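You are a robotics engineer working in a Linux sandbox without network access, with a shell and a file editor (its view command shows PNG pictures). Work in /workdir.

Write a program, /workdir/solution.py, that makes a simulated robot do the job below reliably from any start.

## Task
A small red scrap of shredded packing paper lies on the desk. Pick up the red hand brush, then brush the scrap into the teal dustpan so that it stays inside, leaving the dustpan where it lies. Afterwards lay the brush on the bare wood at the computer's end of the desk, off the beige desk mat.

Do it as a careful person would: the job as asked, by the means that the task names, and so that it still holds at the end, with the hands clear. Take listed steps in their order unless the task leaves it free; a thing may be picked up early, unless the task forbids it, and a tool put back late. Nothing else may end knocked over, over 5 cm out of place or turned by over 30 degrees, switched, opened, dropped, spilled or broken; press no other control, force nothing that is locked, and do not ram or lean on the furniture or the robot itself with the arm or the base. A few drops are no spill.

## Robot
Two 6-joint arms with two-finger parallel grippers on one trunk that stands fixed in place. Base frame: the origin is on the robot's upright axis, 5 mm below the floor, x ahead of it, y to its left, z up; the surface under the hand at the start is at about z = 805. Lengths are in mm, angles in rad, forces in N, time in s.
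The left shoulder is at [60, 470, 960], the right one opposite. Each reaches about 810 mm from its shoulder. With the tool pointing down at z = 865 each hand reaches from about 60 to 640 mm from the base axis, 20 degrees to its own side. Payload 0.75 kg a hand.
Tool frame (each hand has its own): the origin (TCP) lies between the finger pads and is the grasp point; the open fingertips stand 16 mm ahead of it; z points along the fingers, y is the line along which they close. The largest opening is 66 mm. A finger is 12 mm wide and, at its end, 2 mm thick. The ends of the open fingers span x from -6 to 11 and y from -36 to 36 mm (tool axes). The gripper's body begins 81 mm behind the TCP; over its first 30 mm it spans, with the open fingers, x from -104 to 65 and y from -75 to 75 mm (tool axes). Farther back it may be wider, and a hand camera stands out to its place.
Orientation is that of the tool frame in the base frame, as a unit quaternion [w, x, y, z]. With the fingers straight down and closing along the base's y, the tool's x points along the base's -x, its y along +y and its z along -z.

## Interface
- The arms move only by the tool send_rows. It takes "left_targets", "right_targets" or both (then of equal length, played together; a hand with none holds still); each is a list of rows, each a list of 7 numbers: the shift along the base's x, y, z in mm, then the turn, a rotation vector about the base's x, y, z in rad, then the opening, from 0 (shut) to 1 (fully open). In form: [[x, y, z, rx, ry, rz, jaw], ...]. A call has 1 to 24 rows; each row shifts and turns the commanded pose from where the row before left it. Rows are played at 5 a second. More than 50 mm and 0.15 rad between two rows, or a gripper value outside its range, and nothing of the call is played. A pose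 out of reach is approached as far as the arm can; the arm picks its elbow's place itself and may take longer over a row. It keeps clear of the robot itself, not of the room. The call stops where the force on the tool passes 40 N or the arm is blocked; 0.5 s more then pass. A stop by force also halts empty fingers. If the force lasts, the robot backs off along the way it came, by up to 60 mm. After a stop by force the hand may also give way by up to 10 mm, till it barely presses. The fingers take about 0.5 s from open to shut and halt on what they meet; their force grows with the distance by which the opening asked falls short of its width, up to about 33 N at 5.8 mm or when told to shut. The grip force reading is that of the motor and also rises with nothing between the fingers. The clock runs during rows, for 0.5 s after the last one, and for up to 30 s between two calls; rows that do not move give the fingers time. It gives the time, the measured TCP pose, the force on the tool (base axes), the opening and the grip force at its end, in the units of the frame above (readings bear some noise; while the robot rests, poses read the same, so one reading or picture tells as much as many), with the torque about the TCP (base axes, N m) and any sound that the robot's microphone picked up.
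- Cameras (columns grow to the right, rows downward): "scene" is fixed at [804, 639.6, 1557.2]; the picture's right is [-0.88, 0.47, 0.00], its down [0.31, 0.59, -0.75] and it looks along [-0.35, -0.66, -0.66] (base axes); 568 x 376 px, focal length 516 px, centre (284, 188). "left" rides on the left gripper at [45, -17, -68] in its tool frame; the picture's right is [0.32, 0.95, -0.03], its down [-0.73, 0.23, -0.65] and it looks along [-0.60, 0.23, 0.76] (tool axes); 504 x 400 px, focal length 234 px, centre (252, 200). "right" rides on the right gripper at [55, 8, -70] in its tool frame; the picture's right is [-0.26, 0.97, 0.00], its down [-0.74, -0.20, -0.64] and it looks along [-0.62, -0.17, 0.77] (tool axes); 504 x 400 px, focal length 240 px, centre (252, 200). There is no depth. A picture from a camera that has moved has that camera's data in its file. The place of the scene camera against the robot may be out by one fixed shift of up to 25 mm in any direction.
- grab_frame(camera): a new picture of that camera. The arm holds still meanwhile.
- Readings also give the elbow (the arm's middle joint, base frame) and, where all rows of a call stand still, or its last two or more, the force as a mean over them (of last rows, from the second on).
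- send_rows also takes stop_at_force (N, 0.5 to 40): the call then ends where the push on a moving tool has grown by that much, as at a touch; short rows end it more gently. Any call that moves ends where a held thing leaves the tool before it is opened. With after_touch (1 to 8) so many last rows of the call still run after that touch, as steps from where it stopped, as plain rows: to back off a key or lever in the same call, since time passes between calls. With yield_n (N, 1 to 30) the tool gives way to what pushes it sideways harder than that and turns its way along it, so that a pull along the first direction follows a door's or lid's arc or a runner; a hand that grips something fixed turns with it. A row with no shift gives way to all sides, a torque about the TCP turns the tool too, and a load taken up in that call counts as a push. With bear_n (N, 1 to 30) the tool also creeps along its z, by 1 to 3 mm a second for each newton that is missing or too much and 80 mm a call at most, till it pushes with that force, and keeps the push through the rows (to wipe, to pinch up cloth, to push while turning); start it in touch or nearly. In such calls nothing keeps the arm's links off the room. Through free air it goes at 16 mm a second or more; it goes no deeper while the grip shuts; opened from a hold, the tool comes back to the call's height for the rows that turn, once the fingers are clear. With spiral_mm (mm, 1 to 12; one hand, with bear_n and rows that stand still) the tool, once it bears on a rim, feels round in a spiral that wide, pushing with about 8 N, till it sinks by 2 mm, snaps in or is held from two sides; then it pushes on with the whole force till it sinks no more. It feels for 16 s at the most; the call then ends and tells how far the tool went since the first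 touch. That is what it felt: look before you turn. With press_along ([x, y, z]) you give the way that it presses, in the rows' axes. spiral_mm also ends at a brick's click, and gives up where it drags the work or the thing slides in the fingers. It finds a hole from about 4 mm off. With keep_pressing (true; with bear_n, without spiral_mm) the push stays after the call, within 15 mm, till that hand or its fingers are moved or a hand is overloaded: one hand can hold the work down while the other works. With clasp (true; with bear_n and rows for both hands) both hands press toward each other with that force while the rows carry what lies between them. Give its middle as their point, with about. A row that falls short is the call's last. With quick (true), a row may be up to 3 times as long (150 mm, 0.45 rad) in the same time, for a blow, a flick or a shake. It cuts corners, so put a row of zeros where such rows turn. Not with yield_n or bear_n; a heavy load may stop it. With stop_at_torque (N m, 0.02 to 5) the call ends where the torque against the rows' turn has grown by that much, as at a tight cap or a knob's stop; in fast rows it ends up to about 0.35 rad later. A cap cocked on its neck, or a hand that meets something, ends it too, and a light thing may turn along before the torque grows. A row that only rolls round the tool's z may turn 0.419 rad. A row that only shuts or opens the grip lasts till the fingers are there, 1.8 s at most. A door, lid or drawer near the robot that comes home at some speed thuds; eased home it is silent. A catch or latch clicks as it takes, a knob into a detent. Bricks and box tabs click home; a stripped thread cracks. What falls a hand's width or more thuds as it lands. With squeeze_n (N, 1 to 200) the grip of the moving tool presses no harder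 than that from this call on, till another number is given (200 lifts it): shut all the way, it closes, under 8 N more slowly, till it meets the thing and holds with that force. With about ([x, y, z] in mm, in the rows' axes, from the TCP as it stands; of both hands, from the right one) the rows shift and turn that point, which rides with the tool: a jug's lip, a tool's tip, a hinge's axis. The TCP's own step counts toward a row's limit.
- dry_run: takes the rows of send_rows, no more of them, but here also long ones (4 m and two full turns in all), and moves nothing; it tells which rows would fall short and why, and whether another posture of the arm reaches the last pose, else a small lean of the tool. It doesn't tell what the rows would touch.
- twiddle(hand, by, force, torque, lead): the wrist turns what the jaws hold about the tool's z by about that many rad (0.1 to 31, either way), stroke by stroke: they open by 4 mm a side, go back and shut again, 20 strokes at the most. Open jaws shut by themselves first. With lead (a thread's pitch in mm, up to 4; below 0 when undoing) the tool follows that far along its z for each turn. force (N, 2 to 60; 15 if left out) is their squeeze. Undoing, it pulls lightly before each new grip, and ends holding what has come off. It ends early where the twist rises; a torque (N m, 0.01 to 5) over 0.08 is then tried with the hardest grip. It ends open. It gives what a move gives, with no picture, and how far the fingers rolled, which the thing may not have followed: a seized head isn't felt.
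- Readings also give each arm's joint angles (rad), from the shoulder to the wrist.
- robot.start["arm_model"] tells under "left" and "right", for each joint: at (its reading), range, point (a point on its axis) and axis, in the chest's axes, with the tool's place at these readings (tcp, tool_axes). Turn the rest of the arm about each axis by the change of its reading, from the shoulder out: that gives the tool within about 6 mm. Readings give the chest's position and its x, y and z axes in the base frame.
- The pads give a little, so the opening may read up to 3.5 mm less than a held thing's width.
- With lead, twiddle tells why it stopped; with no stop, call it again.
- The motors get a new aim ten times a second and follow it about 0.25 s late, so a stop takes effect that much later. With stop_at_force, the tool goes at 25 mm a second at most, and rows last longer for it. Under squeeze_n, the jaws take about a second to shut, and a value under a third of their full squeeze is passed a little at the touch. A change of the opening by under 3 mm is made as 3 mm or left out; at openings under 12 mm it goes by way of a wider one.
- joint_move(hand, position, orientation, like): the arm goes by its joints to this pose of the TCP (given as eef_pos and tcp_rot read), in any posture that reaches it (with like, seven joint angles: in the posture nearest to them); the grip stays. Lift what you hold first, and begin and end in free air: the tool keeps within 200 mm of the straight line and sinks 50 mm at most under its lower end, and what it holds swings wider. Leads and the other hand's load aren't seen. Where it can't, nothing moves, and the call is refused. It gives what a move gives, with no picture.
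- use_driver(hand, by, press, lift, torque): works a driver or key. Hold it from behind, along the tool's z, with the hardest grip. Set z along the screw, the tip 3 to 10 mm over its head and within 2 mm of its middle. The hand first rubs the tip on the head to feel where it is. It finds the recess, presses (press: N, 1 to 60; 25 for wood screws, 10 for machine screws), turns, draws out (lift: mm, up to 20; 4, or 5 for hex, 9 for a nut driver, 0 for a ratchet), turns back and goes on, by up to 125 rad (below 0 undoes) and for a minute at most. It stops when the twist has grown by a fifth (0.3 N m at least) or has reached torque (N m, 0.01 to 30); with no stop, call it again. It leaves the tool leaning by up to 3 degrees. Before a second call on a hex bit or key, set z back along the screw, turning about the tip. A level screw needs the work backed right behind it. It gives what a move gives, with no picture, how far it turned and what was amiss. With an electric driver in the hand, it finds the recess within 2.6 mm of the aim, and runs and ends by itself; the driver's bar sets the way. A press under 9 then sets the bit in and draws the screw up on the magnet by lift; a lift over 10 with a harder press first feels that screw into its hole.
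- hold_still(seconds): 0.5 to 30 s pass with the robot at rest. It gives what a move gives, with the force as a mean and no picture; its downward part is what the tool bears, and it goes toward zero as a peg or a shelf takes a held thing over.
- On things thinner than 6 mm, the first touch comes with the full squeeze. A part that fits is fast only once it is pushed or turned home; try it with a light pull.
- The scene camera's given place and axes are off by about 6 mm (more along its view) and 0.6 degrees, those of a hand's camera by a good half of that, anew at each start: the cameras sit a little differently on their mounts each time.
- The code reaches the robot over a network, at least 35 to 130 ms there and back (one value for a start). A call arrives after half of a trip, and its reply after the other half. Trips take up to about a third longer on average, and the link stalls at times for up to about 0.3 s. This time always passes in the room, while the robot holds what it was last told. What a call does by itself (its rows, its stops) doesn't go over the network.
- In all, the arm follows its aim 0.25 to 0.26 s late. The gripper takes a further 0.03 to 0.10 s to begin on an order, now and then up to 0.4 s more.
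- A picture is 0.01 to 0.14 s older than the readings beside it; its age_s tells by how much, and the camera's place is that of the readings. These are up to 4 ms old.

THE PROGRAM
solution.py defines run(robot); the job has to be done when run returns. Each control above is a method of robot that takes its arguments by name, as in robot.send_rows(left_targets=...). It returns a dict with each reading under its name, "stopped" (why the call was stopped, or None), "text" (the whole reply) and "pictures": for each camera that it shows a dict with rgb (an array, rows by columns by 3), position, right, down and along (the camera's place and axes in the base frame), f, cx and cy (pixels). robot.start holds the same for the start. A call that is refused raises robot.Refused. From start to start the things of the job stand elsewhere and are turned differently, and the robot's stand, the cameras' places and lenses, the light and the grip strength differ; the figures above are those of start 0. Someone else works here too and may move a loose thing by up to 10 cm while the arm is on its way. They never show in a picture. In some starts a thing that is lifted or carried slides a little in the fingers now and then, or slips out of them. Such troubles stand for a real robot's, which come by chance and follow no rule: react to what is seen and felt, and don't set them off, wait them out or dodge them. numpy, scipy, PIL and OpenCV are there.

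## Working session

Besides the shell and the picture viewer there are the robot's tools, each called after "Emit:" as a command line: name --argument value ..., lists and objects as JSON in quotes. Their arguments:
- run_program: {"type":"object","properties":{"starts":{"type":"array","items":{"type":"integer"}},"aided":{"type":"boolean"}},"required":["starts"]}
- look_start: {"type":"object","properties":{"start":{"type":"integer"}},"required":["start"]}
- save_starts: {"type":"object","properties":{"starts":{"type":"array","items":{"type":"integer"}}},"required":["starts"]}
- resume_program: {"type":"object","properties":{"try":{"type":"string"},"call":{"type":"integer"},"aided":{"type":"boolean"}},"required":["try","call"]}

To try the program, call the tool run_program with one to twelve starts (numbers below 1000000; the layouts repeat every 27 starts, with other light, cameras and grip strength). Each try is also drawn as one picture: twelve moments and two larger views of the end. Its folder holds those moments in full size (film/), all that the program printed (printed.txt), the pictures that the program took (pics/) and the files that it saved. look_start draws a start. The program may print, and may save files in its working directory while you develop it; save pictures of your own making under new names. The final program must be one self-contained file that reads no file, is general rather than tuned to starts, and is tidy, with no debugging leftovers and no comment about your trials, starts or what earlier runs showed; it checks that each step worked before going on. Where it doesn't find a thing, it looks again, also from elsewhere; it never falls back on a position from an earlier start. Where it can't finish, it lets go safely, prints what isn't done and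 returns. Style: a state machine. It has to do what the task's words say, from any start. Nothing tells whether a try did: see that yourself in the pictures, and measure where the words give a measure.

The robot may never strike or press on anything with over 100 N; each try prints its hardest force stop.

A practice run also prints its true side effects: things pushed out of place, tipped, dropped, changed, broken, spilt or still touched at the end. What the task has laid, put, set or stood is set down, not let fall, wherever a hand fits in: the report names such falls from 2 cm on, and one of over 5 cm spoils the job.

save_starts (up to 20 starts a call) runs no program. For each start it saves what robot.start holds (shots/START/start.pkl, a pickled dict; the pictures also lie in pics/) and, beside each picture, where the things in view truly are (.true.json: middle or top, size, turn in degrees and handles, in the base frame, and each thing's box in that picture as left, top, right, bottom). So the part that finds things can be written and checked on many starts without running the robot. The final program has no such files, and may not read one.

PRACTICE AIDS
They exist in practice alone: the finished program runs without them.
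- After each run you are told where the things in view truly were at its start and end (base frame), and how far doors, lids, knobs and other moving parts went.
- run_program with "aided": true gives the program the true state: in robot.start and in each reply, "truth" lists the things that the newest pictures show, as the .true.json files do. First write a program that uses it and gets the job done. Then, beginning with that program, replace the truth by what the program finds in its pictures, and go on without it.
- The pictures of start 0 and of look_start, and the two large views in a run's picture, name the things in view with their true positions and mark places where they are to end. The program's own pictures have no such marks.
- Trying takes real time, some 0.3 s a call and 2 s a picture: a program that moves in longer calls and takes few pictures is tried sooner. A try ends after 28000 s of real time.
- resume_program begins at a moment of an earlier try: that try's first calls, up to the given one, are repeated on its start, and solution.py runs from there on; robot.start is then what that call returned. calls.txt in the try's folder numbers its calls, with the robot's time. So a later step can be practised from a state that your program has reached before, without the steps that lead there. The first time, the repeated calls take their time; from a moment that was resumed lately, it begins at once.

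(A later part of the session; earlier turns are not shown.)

```bash
cd /workdir; cat src/50_job.py
```

```text
# ---------------------------------------------------------------- the job

@dataclass
class Grip:
    place: tuple    # of the TCP in the brush's frame
    tilt: float     # of the tool
    widths: tuple   # between which the opening lies when the grip holds


class Job:
    """The state machine. Each state is a method that returns the next one."""

    HEAD = Grip((-105, 0, 55), 10, (30, 40))
    HANDLE = Grip((-252, 0, 67), 25, (16, 26))
    ROUND = [(130, 0), (-70, 0), (-40, -170), (-40, 170), (150, -190), (150, 190), (330, -130), (330, 130)]

    def __init__(self, robot):
        self.robot = robot
        self.arms = {hand: Arm(robot, hand) for hand in ("left", "right")}
        self.left = self.arms["left"]
        self.world = World(self.arms)
        self.planner = Planner(self.world)
        self.views = [View(hand, robot.start["pictures"][hand], self.arms) for hand in self.arms]
        self.mounts = {view.hand: view.mount for view in self.views}
        self.scrap = self.stroke = self.planned_for = None
        self.recent = []    # the views since the brush last moved
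        self.lifted = self.made_room = self.swept = self.laid = False
        self.strokes_left, self.troubles_left = 25, 8
        for view in self.views:
            self.world.learn(view)

    # -- moving

    def tool(self, hand):
        return self.world.tool(hand, self.arms[hand].aim)

    def joint_path(self, hand, poses, speed=35):
        """The joint angles, row by row, that lead a tool through poses, or None where they are out of reach."""
        arm, offset = self.arms[hand], self.world[hand]
        pose, joints, path = self.tool(hand), arm.aim + offset, []
        for goal in map(arm.within_reach, poses):
            for part in between(np.zeros(6), difference(goal, pose), [speed] * 3 + [max(speed / 400, 0.12)] * 3)[1:]:
                joints, miss = arm.inverse(advance(pose, part), joints)
                if miss > 3:
                    return None
                path.append(joints - offset)
            pose = goal
        return path

    def move(self, hand, poses, speed=35):
        path = self.joint_path(hand, poses, speed)
        if not path:
            raise Trouble(f"a pose is out of the {hand} arm's reach")
        self.arms[hand].follow(path, quick=speed > 48)

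    def settle(self, pose, speed=20):
        """Bring the left tool closely to a pose."""
        for _ in range(4):
            self.move("left", [pose], speed)
            if length(difference(pose, self.world.tool("left", self.left.joints))[:3]) < 3:
                break

    def lift_to(self, height):
        """Raise the left tool to at least a height over the desk."""
        tool = self.tool("left")
        self.move("left", [raised(tool, max(self.world.desk + height - tool[2, 3], 0))], 20)

    def holds(self, grip):
        return grip.widths[0] < self.left.width < grip.widths[1]

    def grasp(self, grip):
        """Close the left hand on the standing brush, looking again on the way down."""
        def pose():
            return self.world.pose("brush") @ frame(attitude(0, -grip.tilt) @ DOWN, grip.place)

        for _ in range(4):
            expected = pose()
            self.move("left", [raised(expected, 70)])
            if "brush" not in self.look("left"):
                raise Trouble("the brush is not where it was")
            if length(difference(pose(), expected)[:3]) < 12:
                break
        self.laid = False
        self.settle(pose())
        self.left.set_jaw(0)
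        if not self.holds(grip):
            raise Trouble("the fingers missed the brush")

    def release(self):
        if self.world.held:
            self.world.reset("brush", [*self.stance()[:3], 0])
            self.world.held = False
        self.left.set_jaw(1)
        self.world.loosen("brush", [8, 8, 3, 1])
        self.lift_to(135)

    def stance(self):
        pose = self.world.held_brush(self.left.aim) if self.world.held else self.world.pose("brush")
        heading, lean, pitch = Rotation.from_matrix(pose[:3, :3]).as_euler("ZXY", degrees=True)
        return np.r_[pose[:2, 3], heading, pitch, lean]

    def drag(self, stances, speed=35):
        step = np.array([60, 60, 12, 12, 12]) * max(speed / 48, 1)
        legs = [between(start, end, step)[1:] for start, end in zip([self.stance(), *stances], stances)]
        self.recent = []
        self.move("left", [self.planner.hand(stance) for stance in np.vstack(legs)], speed)
        if not self.holds(self.HANDLE):
            raise Trouble("the brush has slipped")

    def travel(self, goal, watched=None):
        """Drag the brush to a stance while the right hand keeps out of its way."""
        path = self.planner.transfer(self.stance(), goal, self.scrap)
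        self.watch(self.scrap.place if watched is None else watched, path)
        self.drag(path)

    def swing_on_heel(self):
        """Press the handle down, which lifts the tip, and swing the tip off whatever lies under it."""
        now = self.stance()
        heel = now[:2] - 150 * direction(now[2])
        swung = min((np.r_[heel + 150 * direction(now[2] + turn), now[2] + turn, 0, 0] for turn in (22, -22)),
                    key=lambda stance: self.planner.risk(stance[:2], stance[2:]))
        self.drag([np.r_[now[:3], -2.5, 0], np.r_[swung[:3], -2.5, 0], np.r_[swung[:3], 5, 0]], 15)

    def stand_brush(self, stance):
        """Ease the brush down onto all its bristles and let go."""
        self.drag([np.r_[stance[:3], -1.5, 0]] * 2, 6)
        self.settle(self.planner.hand(np.r_[stance[:3], 0, 0]), 6)
        self.release()

    # -- looking

    def look(self, hand):
        """Take a picture and learn from it. Gives the things that it shows."""
        view = View(hand, self.robot.grab_frame(camera=hand)["pictures"][hand], self.arms)
        self.world.learn(view)
        self.recent.append(view)
        self.views.append(view)
        del self.views[6:-10]
        return view.things

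    def look_at(self, hand, place, heading, height=235):
        """Look at a place of the desk, as steeply as the arm's reach allows."""
        rotations = attitude(heading, np.arange(10, -40, -2)) @ DOWN
        poses = aimed(rotations, self.mounts[hand], np.r_[place[:2], self.world.desk], height)
        reach = self.arms[hand].rooms(poses[:, :3, 3], poses[:, :3, 2])[0]
        self.move(hand, [poses[np.minimum(reach, 25).argmax()]])
        return self.look(hand)

    def locate(self, hand, thing):
        """Look over that hand's side of the desk until a thing has been found."""
        side = 1 if hand == "left" else -1
        for ahead, aside, heading in ((460, 130, 0), (420, 220, 10), (520, 170, 20), (400, 120, 30)):
            if thing not in self.world.known:
                self.look_at(hand, [ahead, side * aside], -side * heading, 270)
        if thing not in self.world.known:
            raise Trouble(f"the {thing} is not in sight")

    def watch(self, place, stances=(), shunned=()):
        """Bring the right camera to where it sees a place and is out of the way of the brush's next stances."""
        tools = [self.tool("left"), *map(self.planner.hand, stances)]
        stance = stances[-1] if len(stances) else self.stance()
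        for pose in self.planner.viewpoints(place, self.mounts["right"], stance, tools, shunned):
            if np.allclose(pose, self.tool("right")):
                return
            if self.joint_path("right", [pose]):
                self.move("right", [pose])
                return
        raise Trouble("the right arm reaches no viewpoint")

    def glance(self, place):
        """Look at a place from where no picture has been taken since the brush last moved."""
        self.watch(place, shunned=[self.world.camera(view)[:3, 3] for view in self.recent])
        self.look("right")

    def confirm(self, thing):
        """Make sure that a picture has shown a thing since the brush last moved."""
        anchor, spot = {"brush": ("brush", [-60, 0, 0]), "pan": ("pan", [120, 0, 0]), "box": ("pan", [-30, -50, 0])}[thing]
        for tries_left in reversed(range(5)):
            if any(thing in view.things for view in self.recent):
                return
            if tries_left:
                self.glance(apply(self.world.pose(anchor), spot)[:2])
        raise Trouble(f"the {thing} is not where it should be")

    def signs(self, speck):
        """How many things speak for a speck being the scrap: its looks, its place and a second line of sight."""
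        expected = self.scrap and length(between(*self.suspects()[:2], 10) - speck.place).min() < 45
        twice = any(length(other.place - speck.place) < 12 and length(other.lens - speck.lens) > 40
                    for view in self.recent for other in view.specks)
        return sum(map(bool, (speck.plain, expected, twice)))

    def sighting(self):
        """The best sure sight of the scrap since the brush last moved, or None."""
        def merit(speck):
            return (2 * self.signs(speck) + 4 * speck.plain + 3 * speck.contrast - abs(length(speck.half) - 12) / 2
                    - length(speck.lens[:2] - speck.place) / 150)

        return max((speck for view in self.recent for speck in view.specks if self.signs(speck) > 1), key=merit, default=None)

    def spot_scrap(self, places):
        """Look at places until the scrap has surely been seen, and again at doubtful specks. Gives it, or None."""
        for place in places:
            if self.sighting():
                break
            self.glance(place)
            doubtful = [speck for speck in self.recent[-1].specks if self.signs(speck)]
            if doubtful and not self.sighting():
                self.glance(max(doubtful, key=lambda speck: speck.contrast).place)
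        return self.sighting()

    def search_scrap(self):
        """Look at all that looked like the scrap, and then all round the dustpan."""
        hints = [speck.place for view in self.recent for speck in view.specks if speck.plain][:2]
        scrap = self.spot_scrap(hints + [place for place in self.world.from_pan(self.ROUND) if self.world.wood_room(place) > -30])
        if not scrap:
            raise Trouble("the scrap is not in sight")
        return scrap

    def suspects(self):
        """Where the last stroke may have left the scrap."""
        origin = self.stroke.scrap if self.stroke else self.scrap.place
        return np.array([self.scrap.place, origin, (origin + self.scrap.place) / 2, self.scrap.place])

    def note(self, scrap):
        depth, across = self.world.in_pan(scrap.place)
        self.scrap, self.swept = scrap, (68 if self.swept else 76) < depth < 205 and abs(across) < 98

    # -- states

    def survey(self):
        """Find the brush, the dustpan, the borders of the bare wood and the scrap."""
        world = self.world
        self.locate("left", "brush")
        self.look_at("left", apply(world.pose("brush"), [-140, 0, 0]), -20)
        self.locate("right", "pan")
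        middle = world.from_pan([105, 0])
        self.look_at("right", middle + [-130, 60], 45)
        self.look_at("right", middle + [90, 60], 20)
        self.look_at("left", apply(world.pose("brush"), [-60, 0, 0]), -85)
        others = [([-180, 30], 60), ([-100, 0], 20), ([130, 40], 35)]
        while not (world.map_desk(self.views) and world.find_box(self.views)):
            if not others:
                raise Trouble("the borders of the bare wood are not in sight")
            offset, heading = others.pop()
            self.look_at("right", middle + offset, heading, 270)
        self.recent = list(self.views)
        for view in self.recent:
            view.specks = world.specks(view)
        self.note(self.search_scrap())
        return self.pick_up

    def pick_up(self):
        """Lift the brush by its head and stand it clear of the dustpan, ready for the working grip."""
        self.grasp(self.HEAD)
        brush, tool = self.world.pose("brush"), self.tool("left")
        shift = -brush[:3, 0] * np.clip(self.world.mat.room(brush[:2, 3]) - 55, 0, 40)
        goal = advance(tool, np.r_[shift, 0, 0, 0])
        self.move("left", [raised(tool, 30), raised(goal, 30)], 15)
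        self.lifted = self.holds(self.HEAD)
        if not self.lifted:
            raise Trouble("the brush has slipped")
        self.settle(goal, 8)
        self.world["brush"][:2] += shift[:2]
        self.release()
        return self.take_handle

    def take_handle(self):
        """Take the brush by the end of its handle and tip it onto its front bristles."""
        self.grasp(self.HANDLE)
        tcp = (np.linalg.inv(self.world.pose("brush")) @ self.world.tool("left", self.left.joints))[:3, 3]
        self.world.reset("grip", [tcp[0], 0, tcp[2], 0, 0])
        self.world.held = True
        self.drag([np.r_[self.stance()[:3], 10, 0]], 15)
        return self.find_scrap

    def find_scrap(self):
        """See where the scrap lies now."""
        if not self.spot_scrap(self.suspects()):
            self.look("left")
        self.confirm("pan")
        self.confirm("brush")
        return self.decide if self.sighting() else self.peek

    def peek(self):
        """Raise the handle and look under the brush."""
        steep = np.r_[self.stance()[:3], 28, 0]
        if self.planner.risk(steep[:2], steep[2:]) > 3:
            return self.uncover
        self.watch(self.scrap.place, [steep])
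        self.drag([steep], 20)
        scrap = self.spot_scrap([steep[:2] - 25 * direction(steep[2])] * 2 + [self.world.from_pan([170, 0])])
        return self.decide if scrap else self.uncover

    def uncover(self):
        """Take the brush aside. Look along the last stroke, under the brush, and all round the dustpan."""
        aside = self.planner.aside(self.stance(), self.suspects(), self.tool("right")[:3, 3])
        self.travel(np.r_[aside[:3], 8, 0])
        self.swing_on_heel()
        self.spot_scrap([*self.suspects(), aside[:2], aside[:2]])
        self.search_scrap()
        self.confirm("pan")
        return self.decide

    def decide(self):
        """Judge the last stroke and the grip."""
        self.note(self.sighting())
        if self.stroke and length(self.scrap.place - self.stroke.target) > 25:
            self.planner.failures.append((self.scrap.place, self.stroke))
        self.stroke = None
        self.world.map_desk(self.views)
        self.strokes_left = max(self.strokes_left - 1, 0)
        if self.swept or not self.strokes_left:
            return self.lay_down
        if (np.abs(self.world["grip"][:3] - self.HANDLE.place) > [16, 8, 12]).any():
            return self.regrip
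        if self.planner.gap() < 66 and not self.made_room:
            return self.make_room
        return self.approach

    def make_room(self):
        """Ease the box back a little where it stands too close to the lip for the brush to get in between."""
        stance = self.planner.before_box()
        self.travel(stance, self.world.from_pan([-30, -50]))
        self.confirm("box")
        self.made_room = True
        wanted, way = min(self.planner.gap() + 38, 88), np.r_[-self.world.box.inward, 0, 0, 0]
        for _ in range(8):
            if self.planner.gap() > wanted - 3:
                break
            stance = stance + min(wanted - self.planner.gap(), 11) * way
            self.drag([stance], 6)
            self.confirm("box")
        self.drag([stance - 18 * way], 15)
        return self.find_scrap

    def approach(self):
        """Plan the next stroke and bring the brush to its start."""
        self.stroke = stroke = self.planner.route(self.scrap)[1][0]
        if stroke.risk > 40:
            print("The scrap lies where the brush cannot safely get at it.")
            self.strokes_left = 0
            return self.lay_down
        self.planned_for = self.world.lip()
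        path = self.planner.transfer(self.stance(), stroke.start, self.scrap)
        path += self.planner.straightening(stroke.start)
        self.watch(self.scrap.place, path)
        self.drag(path)
        return self.sweep

    def sweep(self):
        """Look once more, make the stroke if all still lies as planned, and break it off if the dustpan gives way."""
        scrap = self.spot_scrap([self.scrap.place])
        scrap = scrap if scrap and scrap.plain else self.scrap
        self.confirm("brush")
        shift = np.r_[scrap.place - self.scrap.place, 0, 0, 0]
        if length(shift) > 10 or length(self.world.lip() - self.planned_for).max() > 8:
            self.scrap, self.stroke = scrap, None
            return self.find_scrap
        legs, lip = self.planner.legs(self.stroke, shift), self.world.lip()
        self.watch(self.stroke.target, np.vstack([*legs, self.planner.withdrawal(self.stroke)]))
        self.scrap = Scrap(self.stroke.target, scrap.half)
        self.drag(legs[0])
        for leg in legs[1:]:
            self.drag(leg, 30)
            self.world.loosen("pan", np.array([4, 4, 1]) * (len(legs) > 2))
            self.look("right")
            if length(self.world.lip() - lip).max() > 7:
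                self.stroke.end, self.scrap = leg[-1], Scrap(self.stroke.target + (leg[-1] - self.stroke.end)[:2], scrap.half)
                break
        return self.withdraw

    def withdraw(self):
        """Take the brush back off the scrap, unless that is seen to have stayed behind."""
        scrap = self.spot_scrap([self.stroke.scrap] if self.world.floor(self.stroke.target) else [])
        if scrap and length(scrap.place - self.stroke.target) > 35:
            self.scrap = scrap
        else:
            self.drag(self.planner.withdrawal(self.stroke), 20)
        return self.find_scrap

    def regrip(self):
        """Stand the brush, which has slid in the fingers, on open wood."""
        aside = self.planner.aside(self.stance(), self.scrap.place[None], self.tool("right")[:3, 3])
        self.travel(np.r_[aside[:3], 3, 0])
        self.stand_brush(aside)
        return self.take_handle

    def lay_down(self):
        """Stand the brush on the bare wood, once a picture has shown the place to be still clear."""
        rest, lip = self.planner.resting_place(), self.world.lip()
        self.travel(np.r_[rest[:3], 3, 0])
        self.confirm("brush")
        self.confirm("pan")
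        if length(self.world.lip() - lip).max() > 12:
            raise Trouble("the dustpan has moved")
        self.stand_brush(rest)
        return self.inspect

    def inspect(self):
        """With the hands clear, see that the brush is on the wood and the scrap in the dustpan."""
        seen = self.look("left")
        self.lift_to(205)
        if "brush" not in seen | self.look("left"):
            raise Trouble("the brush does not stand where it was laid")
        self.laid = self.world.wood_room(apply(self.world.pose("brush"), SPINE)).min() > 12
        self.note(self.spot_scrap([self.scrap.place] * 3) or self.search_scrap())
        if not (self.laid and (self.swept or not self.strokes_left)):
            raise Trouble("the job does not hold yet")
        return None

    def recover(self):
        """After trouble, go on from what the fingers feel and the cameras show."""
        if self.world.held and self.holds(self.HANDLE):
            self.world.loosen("grip", [6, 1, 4, 1, 2])
            self.lift_to(120)
            return self.find_scrap
        self.let_go()
        if not self.scrap:
            return self.survey
        if "brush" not in self.look("left"):
            self.world.known.discard("brush")
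            self.watch(self.world.pose("brush")[:2, 3])
            self.look("right")
            self.move("right", [self.arms["right"].home])
            self.locate("left", "brush")
        self.watch(self.scrap.place, [self.stance()])
        return self.take_handle if self.lifted else self.pick_up

    def let_go(self):
        """Lower whatever is still in the fingers to the desk, open them and lift the hand clear."""
        if self.left.jaw < 1:
            if self.left.width > 8 and self.world.held:
                self.move("left", [self.planner.hand(np.r_[self.stance()[:3], 0, 0])], 10)
            elif self.left.width > 8:
                self.move("left", [raised(self.tool("left"), self.world.desk + 60 - self.tool("left")[2, 3])], 10)
            self.release()
        self.lift_to(190)

    def after_trouble(self):
        """The state that follows a failed one: recover while there is patience, then wind up."""
        self.troubles_left -= 1
        if self.troubles_left > 0:
            return self.recover
        if self.troubles_left == 0 and self.world.held and self.holds(self.HANDLE):
            return self.lay_down
        return self.let_go if self.troubles_left > -3 else None


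def run(robot):
    job = Job(robot)
    state = job.survey
    while state:
        try:
            state = state()
        except (Trouble, robot.Refused) as trouble:
            print(f"Trouble in {state.__name__}: {trouble}")
            state = job.after_trouble()
    if not job.swept:
        print("Not done: the scrap is not in the dustpan.")
    if not job.laid:
        print("Not done: the brush has not been seen to lie on the bare wood.")
```

```bash
cd /workdir; cat src/40_plan.py
```

```text
# ---------------------------------------------------------------- plans

# A stance of the held brush is (x, y, heading, pitch, lean), with x and y those of its tip.
# A style of stroke is (bearing from the heading and pitch, both at its start and at its end; lean;
# how far the scrap is to lie ahead of the tip; run-up; follow-through; risk). The scrap is
# pushed by the side of the bristles, pushed by their front, or drawn along under them.
STYLES = np.array(
    [(side * first, side * last, low, high, -side * 22, ahead - 0.35 * max(88 - first, 0), 22 if high == low else 17, 0.9 * high - 16,
      risk + pitch_risk + max(88 - first, 0) * high / 80)
     for side in (1, -1)
     for first, last, risk in ((66, 66, 0.8), (77, 77, 0), (88, 88, 0), (100, 100, 0), (112, 112, 0.5), (112, 88, 0.3),
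                               (124, 100, 1.0))
     for low, high, ahead, pitch_risk in ((2.5, 2.5, -20, 0.2), (4, 4, -27, 0), (6.5, 6.5, -20, 0.1), (10, 10, -16, 0.4),
                                          (14, 14, -13, 1.0), (17, 17, -11, 2.5), (2.5, 9, -20, 0.5), (2.5, 14, -18, 1.0))
     if first > 80 or high == low and (first > 70 or high < 5)]
    + [(angle, angle, pitch, pitch, 0, 0, 16, -6, risk + pitch_risk)
       for angle, risk in ((-22, 1.6), (-15, 0.8), (-8, 0.6), (0, 0.5), (8, 0.6), (15, 0.8), (22, 1.6))
       for pitch, pitch_risk in ((12, 0), (18, 0.5))]
    + [(angle, angle, 22, 22, 0, -12, 32, 0, 0.9 + abs(angle - 180) / 25) for angle in (155, 167, 180, 193, 205)])

BRISTLES = np.array([(x, y, 0) for x in (0, -8, -16, -24, -33, -43, -54, -66, -79, -93, -107, -121, -135, -150)
                     for y in (-13, 13)] + [(0, -4, 0), (0, 4, 0)], float)
STOCK = np.array([(x, side * y, z) for x, y, z in ((2, 13, 45), (2, 13, 60), (-20, 16, 45), (-45, 17, 45), (-75, 17, 45))
                  for side in (-1, 1)], float)
SPINE = np.array([(x, 0, z) for x in range(0, -280, -15) for z in (15, 50)], float)
GRIPPER = np.array([(x, side * y, z) for x, y, z in ((65, 55, -81), (-104, 75, -111)) for side in (-1, 1)], float)
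BULK = np.array([(0, 0, -20, 45), (0, 0, -110, 85), (-115, 0, -115, 60), (0, 0, -200, 60)], float)   # balls round a hand
TILTS = np.arange(-10, 71, 10.0)

# The places, in the dustpan's frame, from one to another of which the scrap is swept.
STATIONS = np.array([(depth, side * across) for depth in (-75, -48, -32, -22, -15, 38, 84, 98, 115, 180, 255, 300, 380)
                     for across in (8, 24, 45, 66, 84, 100, 146, 160, 178) for side in (-1, 1)], float)


def hazard(room):
    """What little room costs, counted in strokes."""
    return 4 * np.exp(-np.maximum(room, -8) / 4) + np.maximum(-8 - room, 0)


def between(start, end, step):
    """Points from one to another, at most a step apart in each coordinate."""
    return np.linspace(start, end, int(np.max(np.abs(np.subtract(end, start)) / step)) + 2)


def course_of(start, end, count):
    """The stances of strokes. The pitch changes late, when the scrap is over the lip."""
    shares = np.linspace(np.zeros_like(start), 1, count)
    return start + (end - start) * shares ** [1, 1, 1, 1.5, 1]


def best_stance(places, angles, cost):
    place, angle = np.unravel_index(cost.argmin(), cost.shape)
    return np.r_[places[place, 0], angles[angle]]


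def aimed(rotation, mount, spot, height, column=0.0, row=-0.35):
    """Tool poses at a height over a spot that put it at a place in the picture, given in focal lengths."""
    sight = np.stack(np.broadcast_arrays(column, row, 1.0), -1) @ mount[:3, :3].T
    lens, ray = rotation @ mount[:3, 3], (rotation @ sight[..., None])[..., 0]
    return frame(rotation, spot + ray * ((height + lens[..., 2]) / np.minimum(ray[..., 2], -0.1))[..., None] - lens)


def pushed_lie(lie, heading, sideways, distance):
    """The scrap's bearing after a push. It turns to lie along the bristles, unless their side clamps it end on."""
    push = heading + 90 * sideways
    off = wrap(2 * (lie - push)) / 2
    turned = 2 * np.degrees(np.arctan(np.clip(np.tan(np.radians(off / 2)) * np.exp(distance / 17), -1, 1)))
    return push + np.where(sideways & (np.abs(off) < 35), off, turned)


@dataclass
class Stroke:
    """One stroke, or many in arrays."""

    scrap: np.ndarray
    target: np.ndarray
    start: np.ndarray
    end: np.ndarray
    slant: float    # of its way from the heading
    lie: float      # the bearing in which it leaves the scrap
    risk: float

    def __getitem__(self, index):
        return Stroke(*(field[index] for field in vars(self).values()))


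class Planner:
    """Finds strokes that lead the scrap into the dustpan, and ways for the brush between them."""

    FREE_MAT = 105      # farther onto the mat stands the mouse
    DEPTH = 115         # to which the scrap is swept into the dustpan
    ENTRY = (0, -100)   # where it crosses a lip that faces away from the robot

    def __init__(self, world):
        self.world = world
        self.failures = []
        self.at_least = np.zeros(len(STATIONS))     # the cost from each station on, by earlier searches

    def gap(self):
        return self.world.box_room(self.world.from_pan(self.ENTRY))

    def placed(self, place, angles, points):
        """Points of the brush at stances, with their heights over the desk."""
        tip = np.concatenate([place, self.world.floor(place)[..., None]], -1)
        return tip[..., None, :] + points @ np.swapaxes(attitude(*np.moveaxis(angles, -1, 0)), -1, -2)

    def hand_risks(self, place, angles):
        """The risk to the hand at stances, for each tilt that it can take about the hinge."""
        world = self.world
        tcp = self.placed(place, angles, world["grip"][None, :3])
        axes = attitude(angles[..., :1], -TILTS, angles[..., 2:]) @ DOWN
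        corners = tcp[..., None, :] + GRIPPER @ np.swapaxes(axes, -1, -2)
        low = corners[..., :2, :]
        under = (low[..., 2] - 17, world.plate_room(low) - 35, pan_room(world.in_pan(low), low[..., 2]) - 20,
                 np.maximum(world.mat.room(low) + self.FREE_MAT, low[..., 2] - 50))
        rooms = (*world.arms["left"].rooms(tcp + [0, 0, world.desk], axes[..., 2]), np.min(under, (0, -1)),
                 world.plate_room(tcp) - 40, world.back.room(corners).min(-1) - world.OVERHANG)
        return sum(map(hazard, rooms)) + ((TILTS - 20) / 80) ** 2

    def hand(self, stance):
        """The pose of the left tool that gives the brush a stance."""
        risks = self.hand_risks(stance[:2], stance[2:])
        tilt = np.average(TILTS, weights=np.exp((risks.min() - risks) / 0.05))
        rotation = attitude(*stance[2:]) @ self.world.skew().T @ attitude(0, -stance[3] - tilt) @ DOWN
        return raised(frame(rotation, self.placed(stance[:2], stance[2:], self.world["grip"][None, :3])[0]), self.world.desk)

    def risk(self, place, angles, slant=0.0):
        """The risk of stances: to strike something, to leave the desk or to be out of reach.

        Bristles that move at a slant to the brush trail, and so ride a little way up the
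        dustpan's walls. If they also move backward, they only do so where the walls are low.
        """
        world = self.world
        body = self.placed(place, angles, np.vstack([BRISTLES, STOCK]))
        depth, across = np.moveaxis(world.in_pan(place), -1, 0)
        # The bristles bend only sideways, so end on they would catch the lip and shove the dustpan.
        lip = np.maximum(np.maximum(np.abs(depth) - 12, np.abs(across) - 130),
                         np.abs(wrap(angles[..., 0] - world["pan"][2])) - 44)
        bristle, local = np.arange(body.shape[-2]) < len(BRISTLES), world.in_pan(body)
        slant = np.abs(slant)[..., None]
        ride = (bristle & (80 < slant) & (slant < 130)) * np.clip(33 - 0.25 * local[..., 0], 9, 15)
        ride *= (slant < 95) | (local[..., 0] < 80)
        give = 12 * np.sin(np.radians(angles[..., :1])) ** 2 * bristle
        rooms = (pan_room(local, body[..., 2] + 3 + ride).min(-1) - 4, (world.box_room(body) + give).min(-1), lip,
                 world.front.room(place) - 14, world.end.room(place) - 14, world.plate_room(body).min(-1) - 6,
                 np.maximum(world.mat.room(body) + self.FREE_MAT, 2 * (body[..., 2] - 40)).min(-1))
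        return sum(map(hazard, rooms)) + self.hand_risks(place, angles).min(-1)

    def heel_room(self, places, angles):
        """How high the rear bristles stay over the dustpan's ramp."""
        bristles = self.placed(places, angles, BRISTLES[10:28:2] * [1, 0, 0])
        return (bristles[..., 2] - pan_floor(self.world.in_pan(bristles))).min(-1)

    def scrap_costs(self, start, ends):
        """What straight ways for the scrap cost, the brush aside."""
        world = self.world
        points, distance = np.linspace(start, ends, 60)[2:], length(ends - start)
        local = world.in_pan(points)
        rooms = (pan_room(local, 0) - 14, world.front.room(points) - 22, world.end.room(points) - 22,
                 world.mat.room(points) - 15, world.box_room(points) - 18)
        slant = wrap(bearing((ends - start).T) - world["pan"][2])
        cost = 1 + distance / 400 + sum(map(hazard, rooms)).max(0) + crosses_lip(local[0], local[-1]) * (slant / 60) ** 2
        return np.where((distance > 18) & (distance < 300), cost, np.inf)

    def candidates(self, scrap, targets):
        """Strokes of all styles to the targets, with their risk of losing the scrap, and the numbers of their targets."""
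        course = bearing((targets - scrap.place).T)
        headings = wrap(course[:, None] - STYLES[:, 0])
        number, style = np.nonzero((headings > -115) & (headings < 30))
        first, last, low, high, lean, ahead, run_up, through, risk = STYLES[style].T
        heading, way, target = headings[number, style], direction(course[number]), targets[number]
        distance = length(target - scrap.place)
        lie = pushed_lie(bearing(scrap.half), heading, lean != 0, distance)
        lead = np.where(pan_floor(self.world.in_pan(target)) > 0, -3, 12 * np.abs((direction(lie) * way).sum(1)))
        start, end = (np.c_[scrap.place + way * progress[:, None] - ahead[:, None] * direction(turned), turned, pitch, lean]
                      for progress, turned, pitch in ((-run_up - scrap.extent(way), heading, low),
                                                      (distance + through - lead, heading + first - last, high)))
        drift = np.tan(np.radians(np.maximum(np.abs(first) - 15, 0) * (np.abs(first) < 45))) * distance
        end_on = (lean == 0) & (scrap.extent(direction(heading + 90)) < 8)
        risk = risk * (0.6 + distance / 250) + (drift / 8) ** 2 + 1.5 * end_on
        for place, failure in self.failures:
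            if length(place - scrap.place) < 30:
                risk += 1.5 * np.exp(-length((start - failure.start)[:, 2:] / [20, 10, 20]) - np.abs(failure.slant - first) / 40)
        return Stroke(np.broadcast_to(scrap.place, target.shape), target, start, end, first, lie, risk), number

    def lies_badly(self, lie, heading):
        """Whether a scrap that lies so would jam at the lip: before a brush that goes heel first, it has to lead with one end."""
        inward = wrap(heading - self.world["pan"][2])
        angle = np.sign(inward) * (lie - self.world["pan"][2] - 90) % 180
        return (np.abs(inward) > 90) & ((angle < 14) | (angle > 128))

    def ramp_risk(self, scrap, strokes):
        """What the dustpan's ramp adds to the risk of strokes.

        Its lip is a small step, over which the scrap is rolled by a low brush that lies nearly
        along it. End on, the bristles would catch the lip or the top of the ramp.
        """
        axis, before = self.world["pan"][2], self.world.in_pan(scrap.place)
        heading, pitch, lean = strokes.start[:, 2:].T
        lie = pushed_lie(bearing(scrap.half), heading, lean != 0, max(-before[0] - scrap.extent(direction(axis)), 0))
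        skew = np.maximum(np.abs(wrap(heading - axis)) - 90, 0)
        at_lip = (0.4 * np.maximum(pitch - 4, 0) + pitch * skew / 70 + np.maximum(skew - 25, 0) ** 2 / 60
                  + 3 * self.lies_badly(lie, heading))
        after = self.world.in_pan(strokes.target)
        end_on = (lean == 0) * (pan_floor(after) > 0) * (2.5 + 6 * (np.abs(strokes.slant) > 90))
        return np.where(crosses_lip(before, after), at_lip + 2 * end_on, 3 * (strokes.end[:, 3] > pitch) + end_on)

    def strokes(self, scrap, targets):
        """The best strokes to the targets. Gives the target's number, whether the scrap will lie badly, and the stroke."""
        strokes, number = self.candidates(scrap, targets)
        heading, _, lean = strokes.start[:, 2:].T
        depth, across = self.world.in_pan(strokes.target).T
        outcome = 2 * number + (self.lies_badly(strokes.lie, heading) & (depth < 0) & (np.abs(across) < 110))
        places, angles = np.split(course_of(strokes.start, strokes.end, 14), [2], -1)
        strokes.risk += self.ramp_risk(scrap, strokes)
        order = np.lexsort((strokes.risk + self.risk(places[[0, 6, -1]], angles[[0, 6, -1]], strokes.slant).max(0), outcome))
        promising = order[np.arange(len(order)) - np.searchsorted(outcome[order], outcome[order]) < 8]
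        strokes, outcome, places, angles = strokes[promising], outcome[promising], places[:, promising], angles[:, promising]
        on_heel = (self.heel_room(places, angles) < -4.5).mean(0)
        strokes.risk += self.risk(places, angles, strokes.slant).max(0) + 4 * on_heel
        for kind in np.unique(outcome):
            yield kind // 2, kind % 2, strokes[np.where(outcome == kind, strokes.risk, np.inf).argmin()]

    def route(self, scrap):
        """The cheapest chain of strokes that ends in the dustpan, with its cost."""
        nodes, (depth, across) = self.world.from_pan(STATIONS), STATIONS.T
        goals = (depth > 80) & (depth <= self.DEPTH) & (np.abs(across) < 80)
        shallow = np.where(goals, (self.DEPTH - depth) / 40 + (across / 130) ** 2, pan_floor(STATIONS) > 0)
        ways = np.array([self.scrap_costs(start, nodes) + shallow for start in [*nodes, scrap.place]])
        to_go = np.where(goals, 0, np.inf)
        for _ in range(8):
            to_go = np.minimum(to_go, (ways[:-1] + 0.8 + to_go).min(1))
        to_go = np.maximum(to_go, self.at_least)
        settled, queue, count = np.full((len(nodes), 2), np.inf), [(0, 0, 0, -1, 0, [])], itertools.count(1)
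        while queue:
            _, _, cost, node, badly, chain = heapq.heappop(queue)
            if chain:
                if goals[node]:
                    self.at_least = np.maximum(self.at_least, cost - settled[:, 0] - 1)
                    return cost, chain
                if settled[node, :badly + 1].min() < np.inf:
                    continue
                settled[node, badly] = cost
                scrap = Scrap(nodes[node], 12 * direction(chain[-1].lie))
            outlook = np.where(settled[:, 0] < np.inf, np.inf, ways[node] + to_go)
            useful = np.flatnonzero(outlook < outlook.min() + 7)
            for k, badly, stroke in self.strokes(scrap, nodes[useful]) if len(useful) else ():
                total = cost + ways[node, useful[k]] + stroke.risk
                heapq.heappush(queue, (total + to_go[useful[k]], next(count), total, useful[k], badly, chain + [stroke]))
        raise Trouble("no stroke leads into the dustpan")

    def straightening(self, start):
        """Upright stances before a stroke in which bent front bristles spring straight: on the heel, or to and fro."""
        upright = np.r_[start[:4], 0]
        drawn_back = upright - np.r_[14 * direction(start[2]), 0, 0, 0]
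        for stances in ([np.r_[start[:3], -1, 0]], [drawn_back, upright] * 3, [upright]):
            if self.risk(stances[0][:2], stances[0][2:]) < self.risk(start[:2], start[2:]) + 1.5 and \
                    self.heel_room(stances[0][:2], stances[0][2:]) > -4:
                return stances
        return []

    def legs(self, stroke, shift):
        """The stances of a stroke whose start is shifted, in legs that are short just past the lip."""
        before, after = self.world.in_pan(np.array([stroke.scrap, stroke.target]))
        stances = course_of(stroke.start + shift, stroke.end, len(between(stroke.start, stroke.end, 2)))
        depths = self.world.in_pan(stances[:, :2] - stroke.end[:2] + stroke.target)[:, 0]
        halts = [(depths < depth).sum() for depth in (9, 20, 33, 50) if crosses_lip(before, after) and depth < after[0] - 8]
        return [stances[:1]] + [leg[::-8][::-1] for leg in np.split(stances[5:], np.array(halts, int) - 5) if len(leg)]

    def withdrawal(self, stroke):
        """The stances after a stroke that free the scrap and then draw the tip back to let the camera see it."""
        end = stroke.end
        back, heelward = (np.r_[direction(way), 0, 0, 0] for way in (bearing(stroke.scrap - stroke.target), end[2] + 180))
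        options = []
        for distance, retreat, steeper, share in itertools.product((22, 32, 45, 60), (0, 50 * bool(end[4])), (0, 6, 14), (-1.25, 0, 1)):
            free = np.r_[end[:3], end[3] + steeper, share * end[4]] + distance * back
            stances = np.vstack([np.linspace(end, free, 3)[1], np.linspace(free, free + retreat * heelward, 4)])
            risks = self.risk(stances[:, :2], stances[:, 2:]) + 3 * self.hooks(stances[:, :2], stances[:, 2:])
            options.append((risks.mean() + risks[-1] + 0.4 * share + steeper / 50 + 12 / distance + max(80 - distance - retreat, 0) / 15,
                            stances[[1, -1]]))
        return min(options, key=lambda option: option[0])[1]

    def hooks(self, place, angles):
        """Whether the bristles may hook behind the top of the ramp. They slide over it if they slope well toward the lip."""
        heading, pitch, lean = np.moveaxis(angles, -1, 0)
        depth, across = np.moveaxis(self.world.in_pan(place), -1, 0)
        inward = wrap(heading - self.world["pan"][2])
        bent = (attitude(inward, pitch, lean) @ attitude(0, 0, -40 * np.sign(inward)))[..., 2]
        slides = (-bent[..., 0] > 1.9 * bent[..., 2]) | (pitch <= 6) & (np.abs(inward) < 95)
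        return (depth > 0) & (depth < 65) & (np.abs(across) < 122) & ~slides | (self.heel_room(place, angles) < 1)

    def drag_risk(self, place, angles, scrap):
        """The risk of stances on the way from one stroke to the next."""
        world = self.world
        bristles = self.placed(place, angles, BRISTLES)
        scrap_room = np.maximum(length(bristles[..., :2] - scrap.place) - 16, 3 * (bristles[..., 2] - 12)).min(-1)
        return (3 * self.risk(place, angles) + hazard(scrap_room / 2) + 10 * self.hooks(place, angles) + np.abs(angles[..., 1]) / 200
                + np.maximum(5 - world.mat.room(place), 0) / 20 + np.maximum(80 - world.front.room(place), 0) / 100)

    def transfer(self, start, goal, scrap):
        """Stances that drag the brush from one to another, round the scrap and the dustpan's walls."""
        world = self.world
        corners = np.array([start[:2], goal[:2], world.from_pan([0, 0])]) - goal[:2]
        xs, ys = (goal[k] + 10 * np.arange(corners[:, k].min() // 10 - 8, corners[:, k].max() // 10 + 10) for k in (0, 1))
        headings = np.arange(goal[2] % 10 - 120, 30, 10)
        places = np.stack(np.meshgrid(xs, ys, indexing="ij"), -1)
        outward = 28 * np.sign(np.sin(np.radians(world["pan"][2] - start[2])))
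        layers = [(max(start[3], 4), start[4]), goal[3:], (5, 0), (14, 0), (26, 0), (14, outward), (26, outward)]
        angles = np.array([[(heading, *layer) for layer in layers] for heading in headings])
        cost = np.stack([self.drag_risk(places[:, :, None], fan, scrap) for fan in angles], 2)
        node, last = ((*(np.abs(ticks - value).argmin() for ticks, value in zip((xs, ys, headings), stance)), layer)
                      for layer, stance in enumerate((start, goal)))
        steps = 0.25 * length((np.stack(np.indices((3, 3, 3)), -1) - 1) * [1, 1, 1.5])
        switch = 0.8
        to_go = np.full(cost.shape, np.inf)
        to_go[last] = 0
        for _ in range(300):
            stepped = ndimage.grey_erosion(to_go, structure=-steps[..., None], mode="nearest")
            better = cost + np.minimum(stepped, to_go.min(-1, keepdims=True) + switch)
            if not (better < np.minimum(to_go, to_go[node])).any():
                break
            to_go = np.minimum(to_go, better)
        padded, path = np.pad(to_go, 1, constant_values=np.inf)[..., 1:], [start]
        while node != last:
            if len(path) > 300:
                raise Trouble("there is no way for the brush")
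            x, y, heading, layer = node
            around = padded[x:x + 3, y:y + 3, heading:heading + 3, layer] + steps
            if around.min() < to_go[x, y, heading].min() + switch:
                node = (*np.add(node[:3], np.unravel_index(around.argmin(), around.shape)) - 1, layer)
            else:
                node = (x, y, heading, to_go[x, y, heading].argmin())
            path.append(np.r_[places[node[:2]], angles[node[2:]]])
        return [*ndimage.uniform_filter1d(np.array(path), 3, axis=0, mode="nearest")[1:-1], goal]

    def before_box(self):
        """The stance from which the brush's nose can push the box back from the lip."""
        world, heading = self.world, bearing(-self.world.box.inward)
        places = world.from_pan([0, -145]) + np.arange(-30, 50, 2.0)[:, None, None] * direction(heading)
        angles = np.array([(heading + skew, pitch, 0) for skew in range(-15, 16, 5) for pitch in (6, 12, 18, 24)])
        return best_stance(places, angles, self.risk(places, angles) + world.box_room(places) / 30 + np.abs(angles[:, 0] - heading) / 30)

    def aside(self, stance, suspects, lens):
        """A stance on open wood in which the brush is well out of the lines from a camera to some places."""
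        world = self.world
        ticks = np.arange(-240, 241, 20.0)
        places = stance[:2] + np.stack(np.meshgrid(ticks, ticks), -1).reshape(-1, 1, 2)
        angles = np.array([(heading, 0, 0) for heading in np.arange(-100, 21, 10.0)])
        spine = self.placed(places, angles, SPINE[:22:4])[..., None, :2]
        sight = np.linspace(suspects, (suspects + lens[:2]) / 2, 4).reshape(-1, 2)
        rooms = (length(spine - sight).min((-2, -1)) - 40, world.front.room(places) - 80, world.end.room(places) - 80,
                 world.box_room(places) - 80, world.mat.room(places) - 30, pan_room(world.in_pan(places), 0) - 30)
        cost = (3 * self.risk(places, angles) + sum(hazard(room / 3) for room in rooms)
                + length(places - stance[:2]) / 300 + np.abs(angles[:, 0] + 80) / 40)
        return best_stance(places, angles, cost)

    def resting_place(self):
        """The stance on the bare wood in which the brush is best clear of everything."""
        world = self.world
        ticks = np.arange(-330, 331, 10.0)
        places = world.from_pan([105, 0]) + np.stack(np.meshgrid(ticks, ticks), -1).reshape(-1, 1, 2)
        angles = np.array([(heading, 0, 0) for heading in np.arange(-105, 21, 3.0)])
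        body = self.placed(places, angles, np.linspace([0, 0, 0], [-278, 0, 0], 12))
        local = world.in_pan(body)
        ramp = length(local - np.clip(local, [0, -122], [200, 122]))
        rooms = (np.minimum(pan_room(local, 0), ramp) - 24, world.mat.room(body) - 40, world.front.room(body) - 35,
                 world.end.room(body) - 45, world.back.room(body) - 40, world.box_room(body) - 35)
        cost = sum(hazard(room.min(-1) / 2) for room in rooms) + self.hand_risks(places, angles).min(-1)
        return best_stance(places, angles, cost)

    def view_costs(self, tools, spot, mount, stance, left_tools, shunned):
        """What it costs to look at a spot from poses of the right tool.

        The left tool will pass through the given poses and leave the brush in that stance.
        The camera keeps away from the shunned places.
        """
        world, arm, radii = self.world, self.world.arms["right"], BULK[:, 3]
        cameras, bulk, now = tools @ mount, apply(tools, BULK[:, :3]), apply(world.tool("right", arm.aim), BULK[:, :3])
        lenses = cameras[:, :3, 3]
        brush = self.placed(stance[:2], stance[2:], SPINE) + [0, 0, world.desk]
        left = apply(np.array(left_tools), BULK[:, :3])

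        def gap(points, balls):
            return (length(points[..., None, :] - balls) - radii).min(-1)

        wanted = np.vstack([spot, apply(world.pose("pan"), SHAPES["pan"][0][1]), brush[1:20:2]])
        points = apply(np.linalg.inv(cameras), wanted)
        x, y = np.moveaxis(points[..., :2] / np.maximum(points[..., 2:], 10), -1, 0)
        rays = points @ mount[:3, :3].T
        by_fingers = mount[:3, 3] + rays * (9 - mount[0, 3]) / np.minimum(rays[..., :1], -1)
        margin = np.min([0.95 - np.abs(x), 0.75 - np.abs(y),
                         np.maximum(by_fingers[..., 2] - 25, 2 * (24 - np.abs(by_fingers[..., 1]))) / 150], 0)
        rise = np.arange(8, 200, 8.0)
        sight = spot + rise[:, None] * ((lenses - spot) / (lenses - spot)[:, 2:])[:, None]
        free = np.min([pan_room(world.in_pan(sight), rise).min(1), gap(sight, left[-1]).min(1),
                       length(sight[:, :12, None] - brush).min((1, 2)) - 20], 0)
        rooms = (np.min(arm.rooms(tools[:, :3, 3], tools[:, :3, 2]), 0) - 12,
                 (world.end.room(bulk) + 45 - radii).min(1), (world.back.room(bulk) - world.OVERHANG - radii).min(1),
                 (bulk[..., 2] - radii).min(1) - world.desk - 125,
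                 (gap(np.linspace(now, bulk, 5)[1:], left[0]) - radii).min((0, 2)) - 20,
                 np.min([gap(bulk, balls) - radii for balls in left], (0, 2)) - 20)
        cost = 5 * sum(map(hazard, rooms)) + hazard(np.maximum(free / 2, -2)) + hazard(np.maximum(60 * margin[:, 0], -4))
        cost += 2 * (length(lenses - spot) ** 2 / (lenses - spot)[:, 2] / 400) ** 2 + 3 * (margin[:, 1:] < 0).mean(1)
        way = length(bulk - now).max(1)
        return cost + 0.3 * (way > 1) + way / 400 + sum(4 * np.exp(-length(lenses - place) / 60) for place in shunned)

    def viewpoints(self, place, mount, *around):
        """Poses of the right tool from which its camera sees a place, the best first."""
        spot, chance = np.r_[place, self.world.desk], np.random.default_rng(0)
        low, high = np.array([(-120, 110), (-50, 50), (-45, 45), (190, 300), (-0.55, 0.55), (-0.6, 0.2)]).T

        def rated(settings):
            tools = aimed(attitude(*settings.T[:3]) @ DOWN, mount, spot, *settings.T[3:])
            return tools, self.view_costs(tools, spot, mount, *around)

        settings = chance.uniform(low, high, (2500, 6))
        settings = settings[rated(settings)[1].argsort()[:20]]
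        for spread in (0.12, 0.06, 0.03):
            variants = np.clip(settings + spread * (high - low) * chance.normal(size=(25, 20, 6)), low, high)
            variants[0] = settings
            settings = variants[rated(variants.reshape(-1, 6))[1].reshape(25, 20).argmin(0), range(20)]
        tools = np.concatenate([[self.world.tool("right", self.world.arms["right"].aim)], rated(settings)[0]])
        return tools[self.view_costs(tools, spot, mount, *around).argsort()]
```

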